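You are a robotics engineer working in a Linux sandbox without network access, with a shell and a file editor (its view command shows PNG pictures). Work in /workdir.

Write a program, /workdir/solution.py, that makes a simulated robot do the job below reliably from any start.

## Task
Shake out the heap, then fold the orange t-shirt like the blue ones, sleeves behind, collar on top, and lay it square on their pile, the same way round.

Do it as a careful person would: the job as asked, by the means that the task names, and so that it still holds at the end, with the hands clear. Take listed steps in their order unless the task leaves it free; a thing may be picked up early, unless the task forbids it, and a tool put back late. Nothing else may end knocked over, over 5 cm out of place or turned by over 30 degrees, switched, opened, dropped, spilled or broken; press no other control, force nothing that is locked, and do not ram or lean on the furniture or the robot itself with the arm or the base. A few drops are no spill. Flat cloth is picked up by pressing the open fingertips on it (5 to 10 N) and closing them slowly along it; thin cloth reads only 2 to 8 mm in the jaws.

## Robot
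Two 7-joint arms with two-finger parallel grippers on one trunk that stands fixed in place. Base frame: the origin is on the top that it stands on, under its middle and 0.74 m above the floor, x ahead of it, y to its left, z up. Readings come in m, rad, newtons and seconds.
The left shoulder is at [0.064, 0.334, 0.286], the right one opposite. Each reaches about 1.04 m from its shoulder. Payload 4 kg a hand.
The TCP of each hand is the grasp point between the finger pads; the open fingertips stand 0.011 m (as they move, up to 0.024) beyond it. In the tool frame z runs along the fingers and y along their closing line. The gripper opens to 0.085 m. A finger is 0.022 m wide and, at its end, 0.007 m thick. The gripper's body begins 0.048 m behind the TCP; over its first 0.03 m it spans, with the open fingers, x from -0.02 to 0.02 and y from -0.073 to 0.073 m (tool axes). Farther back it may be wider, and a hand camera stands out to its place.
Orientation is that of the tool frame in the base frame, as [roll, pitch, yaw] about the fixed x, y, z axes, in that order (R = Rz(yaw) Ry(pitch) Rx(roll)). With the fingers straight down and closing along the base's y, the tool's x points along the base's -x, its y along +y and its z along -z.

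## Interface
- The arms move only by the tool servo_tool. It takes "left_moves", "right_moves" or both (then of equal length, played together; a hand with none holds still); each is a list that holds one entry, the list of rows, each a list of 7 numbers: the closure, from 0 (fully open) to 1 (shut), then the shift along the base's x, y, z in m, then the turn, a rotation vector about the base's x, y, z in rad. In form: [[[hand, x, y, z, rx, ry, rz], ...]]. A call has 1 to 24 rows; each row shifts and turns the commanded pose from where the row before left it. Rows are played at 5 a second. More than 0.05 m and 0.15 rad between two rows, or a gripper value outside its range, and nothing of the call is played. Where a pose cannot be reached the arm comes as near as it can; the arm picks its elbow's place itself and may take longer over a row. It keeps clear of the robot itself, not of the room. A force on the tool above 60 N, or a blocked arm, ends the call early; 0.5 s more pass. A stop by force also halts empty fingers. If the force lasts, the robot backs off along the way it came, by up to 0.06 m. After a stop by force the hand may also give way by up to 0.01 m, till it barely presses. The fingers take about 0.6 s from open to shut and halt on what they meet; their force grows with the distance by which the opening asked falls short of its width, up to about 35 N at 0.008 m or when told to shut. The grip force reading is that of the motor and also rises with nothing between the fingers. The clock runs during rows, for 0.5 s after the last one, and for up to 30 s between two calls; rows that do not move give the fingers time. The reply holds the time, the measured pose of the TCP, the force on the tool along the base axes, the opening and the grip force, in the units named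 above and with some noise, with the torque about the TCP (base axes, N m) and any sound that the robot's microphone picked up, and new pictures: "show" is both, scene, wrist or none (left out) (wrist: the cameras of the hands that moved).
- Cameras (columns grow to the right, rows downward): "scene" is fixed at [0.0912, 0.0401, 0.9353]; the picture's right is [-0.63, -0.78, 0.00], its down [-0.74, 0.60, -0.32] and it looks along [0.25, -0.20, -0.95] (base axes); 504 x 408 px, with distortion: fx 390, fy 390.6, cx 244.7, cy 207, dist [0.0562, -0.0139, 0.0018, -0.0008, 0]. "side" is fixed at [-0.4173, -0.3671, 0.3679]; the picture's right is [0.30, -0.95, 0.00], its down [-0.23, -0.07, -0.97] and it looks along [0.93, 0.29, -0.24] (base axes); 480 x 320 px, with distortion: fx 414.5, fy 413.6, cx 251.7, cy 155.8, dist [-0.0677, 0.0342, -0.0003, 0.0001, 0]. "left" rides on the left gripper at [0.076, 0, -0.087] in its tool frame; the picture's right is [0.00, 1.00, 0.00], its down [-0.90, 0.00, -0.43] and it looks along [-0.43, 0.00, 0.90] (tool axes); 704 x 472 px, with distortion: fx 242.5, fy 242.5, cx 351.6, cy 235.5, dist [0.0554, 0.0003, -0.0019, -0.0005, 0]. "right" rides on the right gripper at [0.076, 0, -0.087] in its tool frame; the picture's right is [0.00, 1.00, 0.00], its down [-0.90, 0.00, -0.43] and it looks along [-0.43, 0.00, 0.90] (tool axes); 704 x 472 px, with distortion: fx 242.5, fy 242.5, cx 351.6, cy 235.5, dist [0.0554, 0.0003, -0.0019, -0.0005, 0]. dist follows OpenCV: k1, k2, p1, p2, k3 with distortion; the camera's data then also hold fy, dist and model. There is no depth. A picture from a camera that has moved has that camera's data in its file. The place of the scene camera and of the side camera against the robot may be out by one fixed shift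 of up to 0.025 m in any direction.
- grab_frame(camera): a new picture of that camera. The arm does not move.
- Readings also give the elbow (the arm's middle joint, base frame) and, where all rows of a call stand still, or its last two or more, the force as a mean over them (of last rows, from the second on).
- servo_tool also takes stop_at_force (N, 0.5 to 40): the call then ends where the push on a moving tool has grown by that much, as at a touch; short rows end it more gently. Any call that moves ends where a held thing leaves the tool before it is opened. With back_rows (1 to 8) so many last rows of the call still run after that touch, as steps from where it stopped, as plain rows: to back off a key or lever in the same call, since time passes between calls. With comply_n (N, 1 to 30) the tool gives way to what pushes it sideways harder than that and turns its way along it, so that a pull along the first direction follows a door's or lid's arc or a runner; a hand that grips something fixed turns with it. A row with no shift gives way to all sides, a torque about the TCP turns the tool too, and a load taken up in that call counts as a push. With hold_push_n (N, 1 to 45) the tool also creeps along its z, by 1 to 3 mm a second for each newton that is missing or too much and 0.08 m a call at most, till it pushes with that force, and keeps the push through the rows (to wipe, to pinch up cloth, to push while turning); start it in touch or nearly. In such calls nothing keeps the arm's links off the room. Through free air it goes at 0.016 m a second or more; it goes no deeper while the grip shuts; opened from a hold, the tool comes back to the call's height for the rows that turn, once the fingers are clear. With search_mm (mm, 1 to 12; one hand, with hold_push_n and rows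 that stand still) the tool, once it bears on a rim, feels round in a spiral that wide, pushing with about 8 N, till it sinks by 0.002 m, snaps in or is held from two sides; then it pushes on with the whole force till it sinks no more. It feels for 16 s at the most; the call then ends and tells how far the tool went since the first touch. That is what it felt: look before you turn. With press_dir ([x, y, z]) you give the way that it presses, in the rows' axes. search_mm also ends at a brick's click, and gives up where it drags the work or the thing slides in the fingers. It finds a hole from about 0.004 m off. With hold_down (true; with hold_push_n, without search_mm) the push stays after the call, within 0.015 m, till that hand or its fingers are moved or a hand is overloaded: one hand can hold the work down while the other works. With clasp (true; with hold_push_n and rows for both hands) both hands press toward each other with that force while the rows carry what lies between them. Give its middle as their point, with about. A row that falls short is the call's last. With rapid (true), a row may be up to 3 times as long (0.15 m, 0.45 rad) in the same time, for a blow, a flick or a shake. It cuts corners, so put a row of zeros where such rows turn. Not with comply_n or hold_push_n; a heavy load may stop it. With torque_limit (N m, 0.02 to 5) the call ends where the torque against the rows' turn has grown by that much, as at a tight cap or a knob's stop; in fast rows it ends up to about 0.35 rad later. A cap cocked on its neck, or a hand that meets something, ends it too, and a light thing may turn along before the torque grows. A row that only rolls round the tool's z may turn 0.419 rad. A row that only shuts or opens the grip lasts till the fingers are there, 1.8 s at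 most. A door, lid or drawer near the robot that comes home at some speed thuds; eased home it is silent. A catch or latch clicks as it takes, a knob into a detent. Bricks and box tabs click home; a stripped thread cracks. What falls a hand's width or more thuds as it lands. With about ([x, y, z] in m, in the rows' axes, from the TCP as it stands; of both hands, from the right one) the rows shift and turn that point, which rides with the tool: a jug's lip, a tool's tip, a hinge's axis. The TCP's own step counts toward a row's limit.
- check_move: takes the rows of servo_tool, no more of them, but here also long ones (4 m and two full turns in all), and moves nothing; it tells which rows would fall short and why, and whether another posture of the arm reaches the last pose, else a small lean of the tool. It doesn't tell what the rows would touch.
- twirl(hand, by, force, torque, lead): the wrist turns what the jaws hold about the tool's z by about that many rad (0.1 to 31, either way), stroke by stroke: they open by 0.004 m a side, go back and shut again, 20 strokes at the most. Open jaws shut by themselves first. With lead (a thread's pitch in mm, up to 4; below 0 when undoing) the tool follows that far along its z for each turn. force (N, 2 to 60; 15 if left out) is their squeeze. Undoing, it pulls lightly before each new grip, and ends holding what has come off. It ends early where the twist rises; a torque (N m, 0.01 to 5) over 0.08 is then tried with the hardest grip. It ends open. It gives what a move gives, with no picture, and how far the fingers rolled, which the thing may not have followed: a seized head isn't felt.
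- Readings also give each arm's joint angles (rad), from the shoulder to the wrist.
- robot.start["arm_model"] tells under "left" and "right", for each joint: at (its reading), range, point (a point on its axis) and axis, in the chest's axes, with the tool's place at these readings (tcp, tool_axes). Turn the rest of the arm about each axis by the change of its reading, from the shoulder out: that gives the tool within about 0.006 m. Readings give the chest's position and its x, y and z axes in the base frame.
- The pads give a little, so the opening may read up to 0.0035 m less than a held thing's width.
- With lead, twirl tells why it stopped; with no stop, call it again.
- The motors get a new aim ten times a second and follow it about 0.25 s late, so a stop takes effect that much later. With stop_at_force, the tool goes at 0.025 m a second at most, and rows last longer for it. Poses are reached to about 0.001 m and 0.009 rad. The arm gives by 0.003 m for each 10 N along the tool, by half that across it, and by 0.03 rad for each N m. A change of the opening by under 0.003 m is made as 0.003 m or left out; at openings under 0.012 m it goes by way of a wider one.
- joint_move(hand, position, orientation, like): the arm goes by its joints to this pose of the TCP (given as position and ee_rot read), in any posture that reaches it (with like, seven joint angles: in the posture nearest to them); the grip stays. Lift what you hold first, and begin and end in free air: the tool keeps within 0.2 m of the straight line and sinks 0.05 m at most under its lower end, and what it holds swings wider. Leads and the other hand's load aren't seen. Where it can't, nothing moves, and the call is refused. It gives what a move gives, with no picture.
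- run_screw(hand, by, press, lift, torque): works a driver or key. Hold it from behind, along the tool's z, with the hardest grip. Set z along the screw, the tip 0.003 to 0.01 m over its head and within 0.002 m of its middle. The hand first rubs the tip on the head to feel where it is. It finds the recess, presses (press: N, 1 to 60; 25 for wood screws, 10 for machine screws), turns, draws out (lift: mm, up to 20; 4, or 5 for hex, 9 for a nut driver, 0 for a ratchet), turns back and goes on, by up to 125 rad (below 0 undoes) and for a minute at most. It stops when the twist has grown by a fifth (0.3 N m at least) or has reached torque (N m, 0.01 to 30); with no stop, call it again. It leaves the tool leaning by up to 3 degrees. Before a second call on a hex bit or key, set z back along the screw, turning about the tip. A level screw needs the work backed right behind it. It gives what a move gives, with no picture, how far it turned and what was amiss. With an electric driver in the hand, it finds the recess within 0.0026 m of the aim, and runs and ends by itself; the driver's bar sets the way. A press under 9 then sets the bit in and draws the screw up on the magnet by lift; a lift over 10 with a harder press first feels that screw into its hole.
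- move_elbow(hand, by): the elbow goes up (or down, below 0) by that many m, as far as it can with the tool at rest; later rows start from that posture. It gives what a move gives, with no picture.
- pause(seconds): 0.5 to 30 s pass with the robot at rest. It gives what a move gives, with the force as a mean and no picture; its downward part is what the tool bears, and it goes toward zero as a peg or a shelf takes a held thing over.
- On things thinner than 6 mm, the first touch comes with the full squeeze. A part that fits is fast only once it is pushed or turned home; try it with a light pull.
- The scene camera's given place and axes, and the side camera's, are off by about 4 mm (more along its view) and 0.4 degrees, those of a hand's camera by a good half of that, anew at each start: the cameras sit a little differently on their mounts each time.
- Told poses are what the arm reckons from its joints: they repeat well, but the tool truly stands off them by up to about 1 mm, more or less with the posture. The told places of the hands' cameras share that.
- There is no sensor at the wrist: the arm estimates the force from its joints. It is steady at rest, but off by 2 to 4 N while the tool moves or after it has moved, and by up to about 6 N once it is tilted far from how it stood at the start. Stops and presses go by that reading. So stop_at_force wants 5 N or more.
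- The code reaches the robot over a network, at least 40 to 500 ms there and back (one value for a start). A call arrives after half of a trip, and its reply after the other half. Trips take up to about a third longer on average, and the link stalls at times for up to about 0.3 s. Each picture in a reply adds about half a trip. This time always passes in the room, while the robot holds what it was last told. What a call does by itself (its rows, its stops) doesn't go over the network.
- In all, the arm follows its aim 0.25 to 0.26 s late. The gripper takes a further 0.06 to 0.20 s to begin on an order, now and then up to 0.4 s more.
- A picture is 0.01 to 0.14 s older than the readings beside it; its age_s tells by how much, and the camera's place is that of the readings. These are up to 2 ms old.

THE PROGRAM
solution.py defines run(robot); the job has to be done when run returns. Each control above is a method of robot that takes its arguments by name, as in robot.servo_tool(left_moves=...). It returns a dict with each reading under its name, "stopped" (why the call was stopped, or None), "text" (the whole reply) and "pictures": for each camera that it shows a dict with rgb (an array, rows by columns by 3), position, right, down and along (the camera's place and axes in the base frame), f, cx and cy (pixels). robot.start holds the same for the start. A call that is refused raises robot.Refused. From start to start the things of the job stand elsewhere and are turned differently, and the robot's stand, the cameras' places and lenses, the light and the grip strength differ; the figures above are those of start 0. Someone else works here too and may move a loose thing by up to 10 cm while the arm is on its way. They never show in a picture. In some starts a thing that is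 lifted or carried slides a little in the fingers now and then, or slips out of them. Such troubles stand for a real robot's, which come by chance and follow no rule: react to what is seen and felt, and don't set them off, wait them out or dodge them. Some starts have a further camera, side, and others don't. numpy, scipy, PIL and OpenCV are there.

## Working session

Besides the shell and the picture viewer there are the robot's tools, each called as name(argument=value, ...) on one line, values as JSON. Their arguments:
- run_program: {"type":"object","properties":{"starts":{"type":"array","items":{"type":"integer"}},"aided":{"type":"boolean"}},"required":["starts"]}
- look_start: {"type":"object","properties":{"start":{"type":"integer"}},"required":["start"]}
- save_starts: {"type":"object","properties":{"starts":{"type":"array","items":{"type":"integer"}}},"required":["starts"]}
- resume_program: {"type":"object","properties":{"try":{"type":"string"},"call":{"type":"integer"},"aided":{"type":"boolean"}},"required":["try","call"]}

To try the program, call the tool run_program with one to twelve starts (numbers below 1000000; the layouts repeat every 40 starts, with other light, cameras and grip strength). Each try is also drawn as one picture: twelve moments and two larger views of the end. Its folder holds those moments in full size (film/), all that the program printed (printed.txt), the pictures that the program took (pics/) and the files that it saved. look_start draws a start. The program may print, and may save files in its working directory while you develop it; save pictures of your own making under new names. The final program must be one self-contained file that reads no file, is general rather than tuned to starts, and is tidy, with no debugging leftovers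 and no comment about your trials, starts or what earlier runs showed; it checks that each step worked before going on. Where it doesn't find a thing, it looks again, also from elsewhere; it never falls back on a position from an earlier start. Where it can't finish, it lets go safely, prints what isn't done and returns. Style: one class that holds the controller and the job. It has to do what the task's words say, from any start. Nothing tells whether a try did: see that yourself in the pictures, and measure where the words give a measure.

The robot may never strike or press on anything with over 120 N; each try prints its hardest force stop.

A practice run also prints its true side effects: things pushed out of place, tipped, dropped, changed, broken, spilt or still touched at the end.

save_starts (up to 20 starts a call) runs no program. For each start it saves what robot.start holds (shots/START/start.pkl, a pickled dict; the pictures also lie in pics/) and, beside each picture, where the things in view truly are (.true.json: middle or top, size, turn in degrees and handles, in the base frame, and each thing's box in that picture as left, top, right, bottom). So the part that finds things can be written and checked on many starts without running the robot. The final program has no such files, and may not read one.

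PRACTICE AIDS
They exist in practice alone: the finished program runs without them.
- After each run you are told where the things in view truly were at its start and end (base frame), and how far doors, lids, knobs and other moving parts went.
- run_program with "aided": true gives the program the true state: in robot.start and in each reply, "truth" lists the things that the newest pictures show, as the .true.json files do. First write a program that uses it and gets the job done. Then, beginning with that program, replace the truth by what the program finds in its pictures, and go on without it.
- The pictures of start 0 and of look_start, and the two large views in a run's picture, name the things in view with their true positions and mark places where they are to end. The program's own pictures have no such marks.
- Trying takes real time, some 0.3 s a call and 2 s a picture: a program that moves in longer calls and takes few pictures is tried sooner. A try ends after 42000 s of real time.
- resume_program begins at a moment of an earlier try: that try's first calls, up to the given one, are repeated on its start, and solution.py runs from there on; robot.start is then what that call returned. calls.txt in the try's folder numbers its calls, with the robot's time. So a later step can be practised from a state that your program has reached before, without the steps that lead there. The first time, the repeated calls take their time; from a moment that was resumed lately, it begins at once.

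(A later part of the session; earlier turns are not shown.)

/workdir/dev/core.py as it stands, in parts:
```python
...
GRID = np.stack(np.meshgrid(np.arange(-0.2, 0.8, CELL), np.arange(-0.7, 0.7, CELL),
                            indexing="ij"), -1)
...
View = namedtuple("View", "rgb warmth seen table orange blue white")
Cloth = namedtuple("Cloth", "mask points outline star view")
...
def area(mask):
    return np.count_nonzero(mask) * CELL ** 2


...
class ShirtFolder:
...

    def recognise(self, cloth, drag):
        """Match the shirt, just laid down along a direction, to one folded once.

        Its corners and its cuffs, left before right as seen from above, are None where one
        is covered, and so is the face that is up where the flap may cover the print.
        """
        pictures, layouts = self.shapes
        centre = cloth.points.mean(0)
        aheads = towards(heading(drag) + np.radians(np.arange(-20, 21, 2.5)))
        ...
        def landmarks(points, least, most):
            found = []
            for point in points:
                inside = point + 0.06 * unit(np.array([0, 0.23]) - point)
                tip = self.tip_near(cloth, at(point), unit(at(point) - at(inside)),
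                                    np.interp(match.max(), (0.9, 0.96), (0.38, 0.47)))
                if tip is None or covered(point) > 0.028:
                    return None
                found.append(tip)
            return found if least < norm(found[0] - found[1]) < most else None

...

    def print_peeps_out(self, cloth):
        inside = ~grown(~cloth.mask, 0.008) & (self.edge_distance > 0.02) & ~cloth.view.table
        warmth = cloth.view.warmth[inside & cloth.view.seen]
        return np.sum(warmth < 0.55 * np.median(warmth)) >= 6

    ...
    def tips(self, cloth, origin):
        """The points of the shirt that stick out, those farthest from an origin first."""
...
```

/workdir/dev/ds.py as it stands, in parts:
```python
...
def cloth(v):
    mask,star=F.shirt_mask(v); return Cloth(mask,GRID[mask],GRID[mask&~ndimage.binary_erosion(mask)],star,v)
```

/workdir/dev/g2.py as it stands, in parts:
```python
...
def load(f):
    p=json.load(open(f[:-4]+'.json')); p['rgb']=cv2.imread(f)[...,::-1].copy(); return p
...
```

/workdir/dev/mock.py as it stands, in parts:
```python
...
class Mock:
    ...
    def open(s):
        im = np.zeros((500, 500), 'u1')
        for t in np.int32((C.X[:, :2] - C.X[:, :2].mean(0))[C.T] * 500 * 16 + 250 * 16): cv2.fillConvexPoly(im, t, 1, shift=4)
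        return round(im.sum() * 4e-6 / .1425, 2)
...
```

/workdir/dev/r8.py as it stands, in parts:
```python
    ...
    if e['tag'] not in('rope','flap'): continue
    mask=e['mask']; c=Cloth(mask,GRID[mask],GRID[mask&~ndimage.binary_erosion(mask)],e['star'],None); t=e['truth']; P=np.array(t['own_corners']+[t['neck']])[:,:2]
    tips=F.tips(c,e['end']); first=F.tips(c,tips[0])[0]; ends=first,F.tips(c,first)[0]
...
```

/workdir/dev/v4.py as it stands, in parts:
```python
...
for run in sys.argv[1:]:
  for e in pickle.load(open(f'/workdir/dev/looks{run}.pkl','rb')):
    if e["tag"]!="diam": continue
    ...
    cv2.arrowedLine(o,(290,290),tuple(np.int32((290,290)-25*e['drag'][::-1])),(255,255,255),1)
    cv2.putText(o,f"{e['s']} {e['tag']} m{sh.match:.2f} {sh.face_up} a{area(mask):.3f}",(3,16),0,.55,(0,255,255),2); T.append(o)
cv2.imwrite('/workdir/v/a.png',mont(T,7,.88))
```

```bash
cd /workdir/dev; cat > v5.py <<'E'
from ds import *
import core
src=open('core.py').read()
for run in ('009','010','011'):
  for e in pickle.load(open(f'/workdir/dev/looks{run}.pkl','rb')):
    if e['tag']!='diam': continue
    mask=e['mask']; c=Cloth(mask,GRID[mask],GRID[mask&~ndimage.binary_erosion(mask)],e['star'],View(**e['view'])); F.pile=e['pile']; F.edge_distance=e['edge'].astype(float)
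    P=np.array(e['truth']['own_corners']+[e['truth']['neck']])[:,:2]; got=[]
    def tn(cloth,point,outward,b):
        near=cloth.outline[norm(cloth.outline-point,axis=1)<.055]
        fr=sys._getframe(1).f_locals
        if not len(near): got.append('far'); return point
        tip=near[np.argmax(near@outward)]; d=norm(P-tip,axis=1); cov=fr['covered'](fr['point'])
        got.append(f"{'ABCDn'[d.argmin()]}{d.min()*100:.0f} b{area(norm(cloth.points-tip,axis=1)<.03)/(np.pi*.03**2):.2f} c{cov*100:+.0f}"); tips.append(tip); return tip
    F.tip_near=tn; tips=[]
    g=dict(core.__dict__); i=src.index('    def recognise'); j=src.index('    def print_peeps_out'); exec('if 1:\n'+src[i:j].replace('> 0.028','> 9').replace('return found if least','got.append(f"d{norm(found[0]-found[1]):.2f} |"); return found if least'),g); g['got']=got
    sh=g['recognise'](F,c,e['drag']); print(run,e['s'],f"m{sh.match:.2f}",*got)
E
python3 v5.py
```

```text
009 0 m0.88 A1 b0.33 c-0 A1 b0.33 c-0 d0.00 | D2 b0.34 c+0 D2 b0.34 c+0 d0.00 |
009 1 m0.95 A1 b0.29 c-21 B1 b0.30 c-21 d0.31 | D2 b0.16 c-1 C1 b0.23 c-1 d0.51 |
009 13 m0.71 far B4 b0.27 c-10 d0.31 | D1 b0.26 c-1 C5 b0.50 c-1 d0.43 |
009 2 m0.96 far B0 b0.19 c-1 d0.30 | D1 b0.21 c-1 C1 b0.33 c-12 d0.49 |
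009 2 m0.95 B1 b0.18 c-1 far d0.30 | C1 b0.31 c-12 D1 b0.24 c-1 d0.49 |
009 20 m0.91 B3 b0.33 c-16 A3 b0.36 c-2 d0.26 | C2 b0.31 c-9 D5 b0.49 c+1 d0.22 |
009 20 m0.93 B1 b0.29 c-18 A2 b0.31 c-18 d0.31 | C1 b0.30 c-2 D2 b0.29 c-2 d0.50 |
009 29 m0.55 A1 b0.34 c-0 A1 b0.34 c-0 d0.00 | far far d0.00 |
009 3 m0.96 B2 b0.22 c-3 A7 b0.51 c+5 d0.35 | C1 b0.30 c-11 D5 b0.29 c-2 d0.45 |
009 3 m0.93 B6 b0.50 c+2 A2 b0.19 c-7 d0.30 | C3 b0.19 c-3 D1 b0.32 c-9 d0.47 |
009 32 m0.93 A4 b0.39 c-2 A4 b0.39 c-3 d0.00 | D1 b0.37 c-3 D1 b0.45 c+0 d0.01 |
009 32 m0.90 B1 b0.32 c-12 A4 b0.29 c-4 d0.20 | C1 b0.34 c-5 D1 b0.36 c-5 d0.14 |
009 34 m0.81 B3 b0.49 c-4 A2 b0.30 c-6 d0.25 | n5 b0.25 c-3 B1 b0.36 c+1 d0.40 |
009 34 m0.98 far B1 b0.24 c-3 d0.32 | D3 b0.40 c-2 C1 b0.32 c-11 d0.45 |
009 6 m0.73 B1 b0.31 c-4 A1 b0.21 c-6 d0.25 | C3 b0.28 c-3 B1 b0.31 c+1 d0.30 |
009 6 m0.95 A1 b0.31 c-21 B1 b0.30 c-21 d0.30 | D2 b0.32 c-1 C0 b0.33 c-1 d0.48 |
010 19 m0.85 B4 b0.31 c-11 A3 b0.30 c-3 d0.24 | C1 b0.36 c-5 D2 b0.36 c-3 d0.19 |
010 25 m0.95 A1 b0.34 c-5 D3 b0.52 c+0 d0.28 | D2 b0.30 c-5 C6 b0.29 c-1 d0.43 |
010 25 m0.71 B1 b0.42 c-7 A1 b0.31 c-10 d0.26 | C1 b0.22 c-1 A7 b0.47 c-1 d0.44 |
010 32 m0.95 B1 b0.22 c-2 far d0.32 | C1 b0.32 c-14 D2 b0.24 c-5 d0.49 |
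010 34 m0.88 B5 b0.49 c-0 A1 b0.38 c-7 d0.30 | C0 b0.18 c+1 D1 b0.35 c-6 d0.46 |
010 36 m0.84 A1 b0.29 c-1 B3 b0.34 c-9 d0.27 | B5 b0.54 c-1 C2 b0.36 c-5 d0.29 |
010 4 m0.94 A2 b0.20 c-1 far d0.32 | D1 b0.32 c-10 C1 b0.40 c+1 d0.47 |
010 9 m0.87 B9 b0.50 c-1 A3 b0.44 c-8 d0.29 | C1 b0.21 c-0 D1 b0.31 c-6 d0.45 |
011 1001 m0.96 B0 b0.34 c-26 A1 b0.32 c-26 d0.30 | C2 b0.28 c-0 D2 b0.21 c-0 d0.50 |
011 1004 m0.90 B6 b0.28 c-8 A0 b0.35 c-1 d0.27 | C2 b0.31 c-6 D1 b0.39 c-0 d0.42 |
011 1004 m0.91 A0 b0.31 c-18 B1 b0.35 c-18 d0.30 | D1 b0.26 c-2 C2 b0.31 c-2 d0.47 |
011 1004 m0.78 A1 b0.25 c-5 B2 b0.48 c-1 d0.30 | D1 b0.38 c-1 C4 b0.36 c-2 d0.36 |
011 1007 m0.93 far A0 b0.21 c-1 d0.32 | C1 b0.21 c+1 D1 b0.31 c-10 d0.48 |
011 1009 m0.85 D1 b0.31 c-1 A1 b0.23 c-5 d0.28 | n6 b0.30 c-2 D1 b0.31 c-1 d0.31 |
011 1009 m0.80 far far d0.31 | C2 b0.31 c-2 D1 b0.21 c-0 d0.46 |
011 1009 m0.89 B1 b0.29 c-5 C1 b0.33 c-1 d0.27 | C1 b0.33 c-1 n5 b0.38 c-2 d0.31 |
011 1009 m0.94 C0 b0.34 c-1 B1 b0.30 c-5 d0.30 | D6 b0.36 c-2 C1 b0.33 c-1 d0.36 |
011 1010 m0.89 A2 b0.40 c-8 B1 b0.43 c-1 d0.29 | D2 b0.32 c-6 C1 b0.29 c-0 d0.46 |
011 1010 m0.95 C2 b0.52 c+0 B1 b0.27 c-5 d0.32 | D5 b0.36 c-1 C1 b0.31 c-5 d0.41 |
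011 1014 m0.94 B0 b0.19 c-1 far d0.31 | C1 b0.32 c-10 D3 b0.19 c+1 d0.46 |
011 1014 m0.94 B1 b0.22 c-1 far d0.32 | C1 b0.28 c-10 D2 b0.21 c+1 d0.46 |
011 1015 m0.88 B1 b0.18 c-3 C4 b0.50 c+3 d0.31 | C1 b0.31 c-8 D1 b0.24 c+1 d0.45 |
011 1019 m0.92 A1 b0.18 c-1 far d0.33 | D1 b0.33 c-10 C1 b0.27 c+1 d0.48 |
011 1020 m0.86 A1 b0.27 c-3 D1 b0.35 c+2 d0.29 | D1 b0.35 c-3 C3 b0.40 c-1 d0.38 |
011 1020 m0.92 A2 b0.45 c-17 B0 b0.39 c-20 d0.27 | D12 b0.51 c-4 C1 b0.22 c-0 d0.43 |
011 1020 m0.88 far B0 b0.35 c-21 d0.30 | D1 b0.34 c-1 C1 b0.26 c-1 d0.48 |
011 1027 m0.81 A1 b0.20 c-3 D1 b0.33 c-7 d0.24 | D5 b0.51 c-4 n6 b0.33 c-4 d0.26 |
011 1027 m0.68 B1 b0.26 c-10 A2 b0.32 c-7 d0.28 | A12 b0.30 c-1 D1 b0.22 c-1 d0.42 |
011 1027 m0.95 A2 b0.29 c-3 D5 b0.53 c+3 d0.33 | D1 b0.32 c-8 C0 b0.21 c+1 d0.46 |
011 1032 m0.91 A3 b0.26 c-4 B2 b0.38 c-13 d0.23 | C6 b0.47 c-3 C1 b0.35 c-6 d0.06 |
011 1032 m0.93 A3 b0.29 c-4 B1 b0.39 c-13 d0.23 | C6 b0.52 c-3 C1 b0.34 c-6 d0.06 |
011 1032 m0.94 A2 b0.33 c-4 B1 b0.37 c-13 d0.23 | C6 b0.51 c-3 C1 b0.33 c-6 d0.06 |
011 1032 m0.97 A0 b0.29 c-26 B1 b0.29 c-26 d0.32 | D2 b0.25 c-0 C1 b0.25 c-0 d0.49 |
011 1036 m0.87 A1 b0.31 c-19 B1 b0.28 c-18 d0.29 | D2 b0.17 c-0 C4 b0.45 c-3 d0.41 |
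011 1036 m0.92 B6 b0.51 c+2 A2 b0.31 c-5 d0.32 | C2 b0.28 c+0 D1 b0.30 c-9 d0.46 |
```

```bash
cd /workdir/dev; cat h3.py; cat > h9.py <<'E'
import sys,pickle,numpy as np
np.set_printoptions(linewidth=250,suppress=True,precision=3)
H=pickle.load(open('/workdir/runs/'+sys.argv[1].replace('/','_start')+'/hist.pkl','rb'))
for i in range(int(sys.argv[2])-1,int(sys.argv[3])):
    k,kw,r=H[i]; t=next((t for t in r.get('truth') or [] if 'orange' in t['name']),None)
    print(i+1,k,{a:(len(b[0]) if 'moves' in a else b) for a,b in kw.items() if a not in('position','like','orientation')},r.get('t'),r.get('stopped') or '')
    if 'left_position' in r:
        for h in('left','right'): print('     ',h[0],np.array(r[h+'_position']),np.array(r[h+'_ee_rot']).round(2),r[h+'_force'],r[h+'_grip_width'],np.array(r[h+'_joint angles']).round(1))
    if t: print('      T',np.array(t['own_corners']+[t['neck']]).round(3).tolist(),t['top_z'])
E
python3 h9.py 011/1010 116 122; python3 h9.py 011/1014 283 292
```

```text
import pickle, glob, sys, numpy as np
for run in sys.argv[1:]:
  for d in sorted(glob.glob(f'runs/{run}_start*')):
    try: h=pickle.load(open(d+'/hist.pkl','rb'))
    except Exception as e: print(d,'no hist'); continue
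    prev=None
    for i,(k,kw,r) in enumerate(h):
        if k=='servo_tool' and prev is not None:
            hs=[x for x in('left','right') if prev[x+'_grip_width']<.012 and prev[x+'_grip_width']>.0012 and r[x+'_grip_width']>.02]
            if hs:
                t=[t for t in r.get('truth') or [] if 'orange' in t['name']]
                t0=[t for t in prev.get('truth') or [] if 'orange' in t['name']]
                if t:
                    t=t[0]
                    line=np.subtract(prev['left_position'],prev['right_position'])[:2]; L=np.linalg.norm(line)
                    ten=(np.subtract(prev['right_force'],prev['left_force'])[:2]@line/L/2) if len(hs)==2 else 0
                    print(d[5:],i+1,[x[0] for x in hs],'w',[prev[x+'_grip_width'] for x in hs],'gap',round(r[hs[0]+'_grip_width'],3),'span %.3f ten %.1f'%(L,ten),'z',round(prev[hs[0]+'_position'][2],3),round(r[hs[0]+'_position'][2],3),'top',t['top_z'],'STUCK' if t['top_z']>r[hs[0]+'_position'][2]-.035 else '', [c[2] for c in t.get('own_corners',[])])
        if 'left_grip_width' in r: prev=r
116 servo_tool {'left_moves': 1, 'right_moves': 1} 277.0 
      l [0.52  0.082 0.481] [-2.98  0.08 -2.84] [-3.2, 0.6, -0.3] 0.0021 [ 0.4  0.4 -0.1  0.7 -0.   1.8  2.4]
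      r [0.247 0.118 0.481] [-3.09  0.12 -1.19] [3.7, -1.6, 0.6] 0.0021 [ 1.   0.4 -0.4  0.8  0.1  1.8 -2.4]
      T [[0.539, 0.085, 0.461], [0.237, 0.116, 0.458], [0.226, 0.136, 0.1], [0.533, 0.076, 0.105], [0.369, 0.139, 0.035]] 0.471
117 servo_tool {'right_moves': 5, 'left_moves': 5, 'rapid': True} 280.2 
      l [0.52  0.083 0.48 ] [-2.98  0.09 -2.84] [-1.7, -0.3, -0.3] 0.0021 [ 0.4  0.4 -0.1  0.7 -0.   1.8  2.4]
      r [0.246 0.118 0.481] [-3.09  0.12 -1.19] [2.9, -1.7, -2.6] 0.0021 [ 1.   0.4 -0.3  0.8  0.1  1.8 -2.4]
      T [[0.539, 0.086, 0.46], [0.237, 0.116, 0.458], [0.23, 0.134, 0.097], [0.535, 0.085, 0.104], [0.369, 0.151, 0.035]] 0.471
118 servo_tool {'right_moves': 19, 'left_moves': 19} 284.8 
      l [ 0.461 -0.334  0.034] [-2.96  0.22  2.93] [-1.7, -1.5, -0.2] 0.0021 [ 1.   1.2 -0.1  0.7  0.1  1.   2.3]
      r [ 0.196 -0.299  0.034] [ 2.51  0.13 -2.12] [2.9, 1.6, -0.1] 0.0021 [-0.2  0.7  0.2  2.4 -0.5  0.7 -1.2]
      T [[0.481, -0.342, 0.017], [0.177, -0.288, 0.021], [0.197, -0.039, 0.001], [0.535, -0.03, 0.001], [0.361, 0.095, 0.002]] 0.034
119 servo_tool {'right_moves': 7, 'left_moves': 7} 286.9 
      l [ 0.454 -0.345  0.134] [-2.96  0.22  2.93] [0.0, -1.0, 0.1] 0.036 [ 1.   1.2 -0.1  0.5  0.1  1.2  2.3]
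      r [ 0.199 -0.311  0.133] [ 2.51  0.13 -2.12] [-0.9, -0.7, -2.0] 0.036 [-0.1  0.4  0.3  2.3 -0.3  1.1 -1.4]
      T [[0.475, -0.335, 0.107], [0.169, -0.294, 0.13], [0.177, -0.061, 0.001], [0.536, -0.03, 0.004], [0.342, 0.07, 0.002]] 0.133
120 servo_tool {'right_moves': 14, 'left_moves': 14, 'rapid': True} 290.8 
      l [0.36 0.5  0.33] [3.14 0.   0.  ] [1.3, -0.2, -1.8] 0.0852 [ 0.1  0.1  0.7  1.7 -0.1  1.4  0.6]
      r [ 0.348 -0.128  0.463] [ 3.14 -0.    0.1 ] [-1.0, -3.9, 0.6] 0.0852 [ 0.4  0.1 -0.2  1.2  0.   1.8 -0.5]
      T [[0.642, -0.01, -0.029], [0.563, 0.029, 0.003], [0.471, -0.185, 0.022], [0.565, -0.022, 0.001], [0.315, -0.072, 0.013]] 0.054
121 joint_move {'hand': 'left'} 293.5 
      l [0.36 0.5  0.33] [3.14 0.   0.  ] [0.4, -0.9, -1.1] 0.0852 [-0.4  0.1  0.1  1.7 -0.   1.4  0.5]
      r [ 0.349 -0.128  0.463] [ 3.14 -0.    0.1 ] [-1.0, -3.9, 0.6] 0.0852 [ 0.4  0.1 -0.2  1.2  0.   1.8 -0.5]
      T [[0.642, -0.01, -0.029], [0.563, 0.029, 0.003], [0.471, -0.185, 0.022], [0.565, -0.022, 0.001], [0.315, -0.072, 0.013]] 0.054
122 servo_tool {'right_moves': 1} 294.4 
      l [0.36 0.5  0.33] [3.14 0.   0.  ] [0.4, -0.8, -1.1] 0.0852 [-0.4  0.1  0.1  1.7 -0.   1.4  0.5]
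      r [ 0.349 -0.128  0.463] [ 3.14 -0.    0.1 ] [-1.0, -3.9, 0.6] 0.0852 [ 0.4  0.1 -0.2  1.2  0.   1.8 -0.5]
      T [[0.642, -0.01, -0.029], [0.563, 0.029, 0.003], [0.471, -0.185, 0.022], [0.565, -0.022, 0.001], [0.315, -0.072, 0.013]] 0.054
283 servo_tool {'left_moves': 1, 'right_moves': 1} 614.7 
      l [ 0.459 -0.25   0.481] [ 2.85 -0.51 -0.57] [-4.5, -3.5, -0.1] 0.0033 [ 0.9  0.6 -0.1  0.6 -0.   1.4 -0.3]
      r [ 0.177 -0.287  0.481] [3.14 0.   2.68] [4.3, 0.5, -0.6] 0.0019 [ 0.8 -0.4  0.2  1.6  0.1  2.   2. ]
      T [[0.172, -0.271, 0.471], [0.491, -0.256, 0.48], [0.514, -0.273, 0.145], [0.19, -0.27, 0.122], [0.341, -0.28, 0.065]] 0.486
284 servo_tool {'left_moves': 5, 'right_moves': 5, 'rapid': True} 618.2 
      l [ 0.458 -0.251  0.48 ] [ 2.85 -0.51 -0.57] [-3.4, -2.6, 0.7] 0.0033 [ 0.9  0.6 -0.1  0.6 -0.   1.4 -0.3]
      r [ 0.177 -0.287  0.48 ] [3.14 0.   2.68] [3.1, -0.3, -0.1] 0.0019 [ 0.9 -0.4  0.2  1.6  0.1  2.   2. ]
      T [[0.172, -0.271, 0.471], [0.491, -0.257, 0.479], [0.516, -0.274, 0.142], [0.189, -0.271, 0.122], [0.343, -0.302, 0.067]] 0.484
285 servo_tool {'left_moves': 20, 'right_moves': 20} 622.8 
      l [0.402 0.166 0.046] [ 2.92 -0.2  -0.61] [0.4, -2.8, 2.1] 0.0033 [-0.1  0.6 -0.4  2.2 -0.3  0.3  0.7]
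      r [0.128 0.129 0.034] [-2.91  0.03 -2.49] [0.6, -0.7, 0.9] 0.0019 [ 1.5  0.8 -0.1  1.6  0.3  0.9  2. ]
      T [[0.112, 0.132, 0.022], [0.429, 0.165, 0.032], [0.483, -0.09, 0.006], [0.174, -0.171, 0.007], [0.33, -0.241, 0.002]] 0.059
286 servo_tool {'left_moves': 7, 'right_moves': 7} 625.0 
      l [0.396 0.177 0.147] [ 2.92 -0.2  -0.61] [-0.5, -1.5, 2.2] 0.0363 [-0.1  0.3 -0.4  2.1 -0.3  0.6  0.6]
      r [0.129 0.142 0.133] [-2.91  0.03 -2.48] [-2.3, -1.0, 0.3] 0.0355 [ 1.5  0.7 -0.1  1.5  0.3  1.1  2.1]
      T [[0.1, 0.15, 0.002], [0.421, 0.166, 0.011], [0.483, -0.089, 0.006], [0.174, -0.171, 0.007], [0.33, -0.24, 0.002]] 0.058
287 servo_tool {'left_moves': 14, 'right_moves': 14, 'rapid': True} 627.1 stopped in row 8 (left hand): the arm was blocked; the commanded pose is now the measured one
      l [0.428 0.052 0.295] [ 2.94 -0.29 -0.31] [10.1, -5.2, 9.0] 0.0851 [ 0.3  0.2 -0.3  1.8 -0.1  0.9 -0.2]
      r [ 0.395 -0.082  0.216] [3.08 0.17 2.27] [-1.8, -0.4, 2.9] 0.0847 [1.  0.3 0.3 1.8 0.1 1.  1.5]
      T [[0.1, 0.15, 0.002], [0.421, 0.166, 0.011], [0.483, -0.089, 0.006], [0.174, -0.171, 0.007], [0.33, -0.24, 0.002]] 0.058
288 servo_tool {'left_moves': 12, 'right_moves': 12, 'rapid': True} 630.2 
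      l [ 0.282 -0.041  0.459] [-3.13  0.02 -0.01] [1.8, -0.8, 1.9] 0.0851 [ 0.8  0.4 -0.4  1.   0.1  1.9 -1.1]
      r [ 0.355 -0.494  0.329] [-3.14  0.02  0.02] [-1.8, -1.3, -0.1] 0.0847 [ 0.4  0.1  1.   1.7 -0.1  1.4  0.6]
      T [[0.1, 0.15, 0.002], [0.421, 0.166, 0.011], [0.483, -0.089, 0.006], [0.174, -0.171, 0.007], [0.33, -0.24, 0.002]] 0.058
289 joint_move {'hand': 'left'} 631.9 
      l [ 0.282 -0.041  0.46 ] [-3.13  0.02 -0.01] [0.3, -1.5, 0.0] 0.0851 [ 1.   0.3 -0.1  1.   0.   1.9 -1. ]
      r [ 0.355 -0.494  0.329] [-3.14  0.02  0.02] [-1.9, -1.3, -0.2] 0.0847 [ 0.4  0.1  1.   1.7 -0.1  1.4  0.6]
      T [[0.1, 0.15, 0.002], [0.421, 0.166, 0.011], [0.483, -0.089, 0.006], [0.174, -0.171, 0.007], [0.33, -0.24, 0.002]] 0.058
290 joint_move {'hand': 'right'} 635.3 
      l [ 0.282 -0.041  0.459] [-3.13  0.02 -0.01] [0.3, -1.4, 0.0] 0.0851 [ 1.   0.3 -0.1  1.   0.   1.9 -1. ]
      r [ 0.356 -0.494  0.328] [-3.14  0.02  0.02] [-0.7, -1.2, -0.4] 0.0847 [-0.4  0.1  0.1  1.7 -0.   1.4  0.5]
      T [[0.1, 0.15, 0.002], [0.421, 0.166, 0.011], [0.483, -0.089, 0.006], [0.174, -0.171, 0.007], [0.33, -0.24, 0.002]] 0.058
291 servo_tool {'left_moves': 1} 636.1 
      l [ 0.282 -0.041  0.459] [-3.13  0.02 -0.01] [0.4, -1.6, 0.0] 0.0851 [ 1.   0.3 -0.1  1.   0.   1.9 -1. ]
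      r [ 0.356 -0.494  0.328] [-3.14  0.02  0.02] [-0.6, -1.2, -0.3] 0.0847 [-0.4  0.1  0.1  1.7 -0.   1.4  0.5]
      T [[0.1, 0.15, 0.002], [0.421, 0.166, 0.011], [0.483, -0.089, 0.006], [0.174, -0.171, 0.007], [0.33, -0.24, 0.002]] 0.058
292 grab_frame {'camera': 'left'} None 
      T [[0.1, 0.15, 0.002], [0.421, 0.166, 0.011], [0.483, -0.089, 0.006], [0.174, -0.171, 0.007], [0.33, -0.24, 0.002]] 0.058
```

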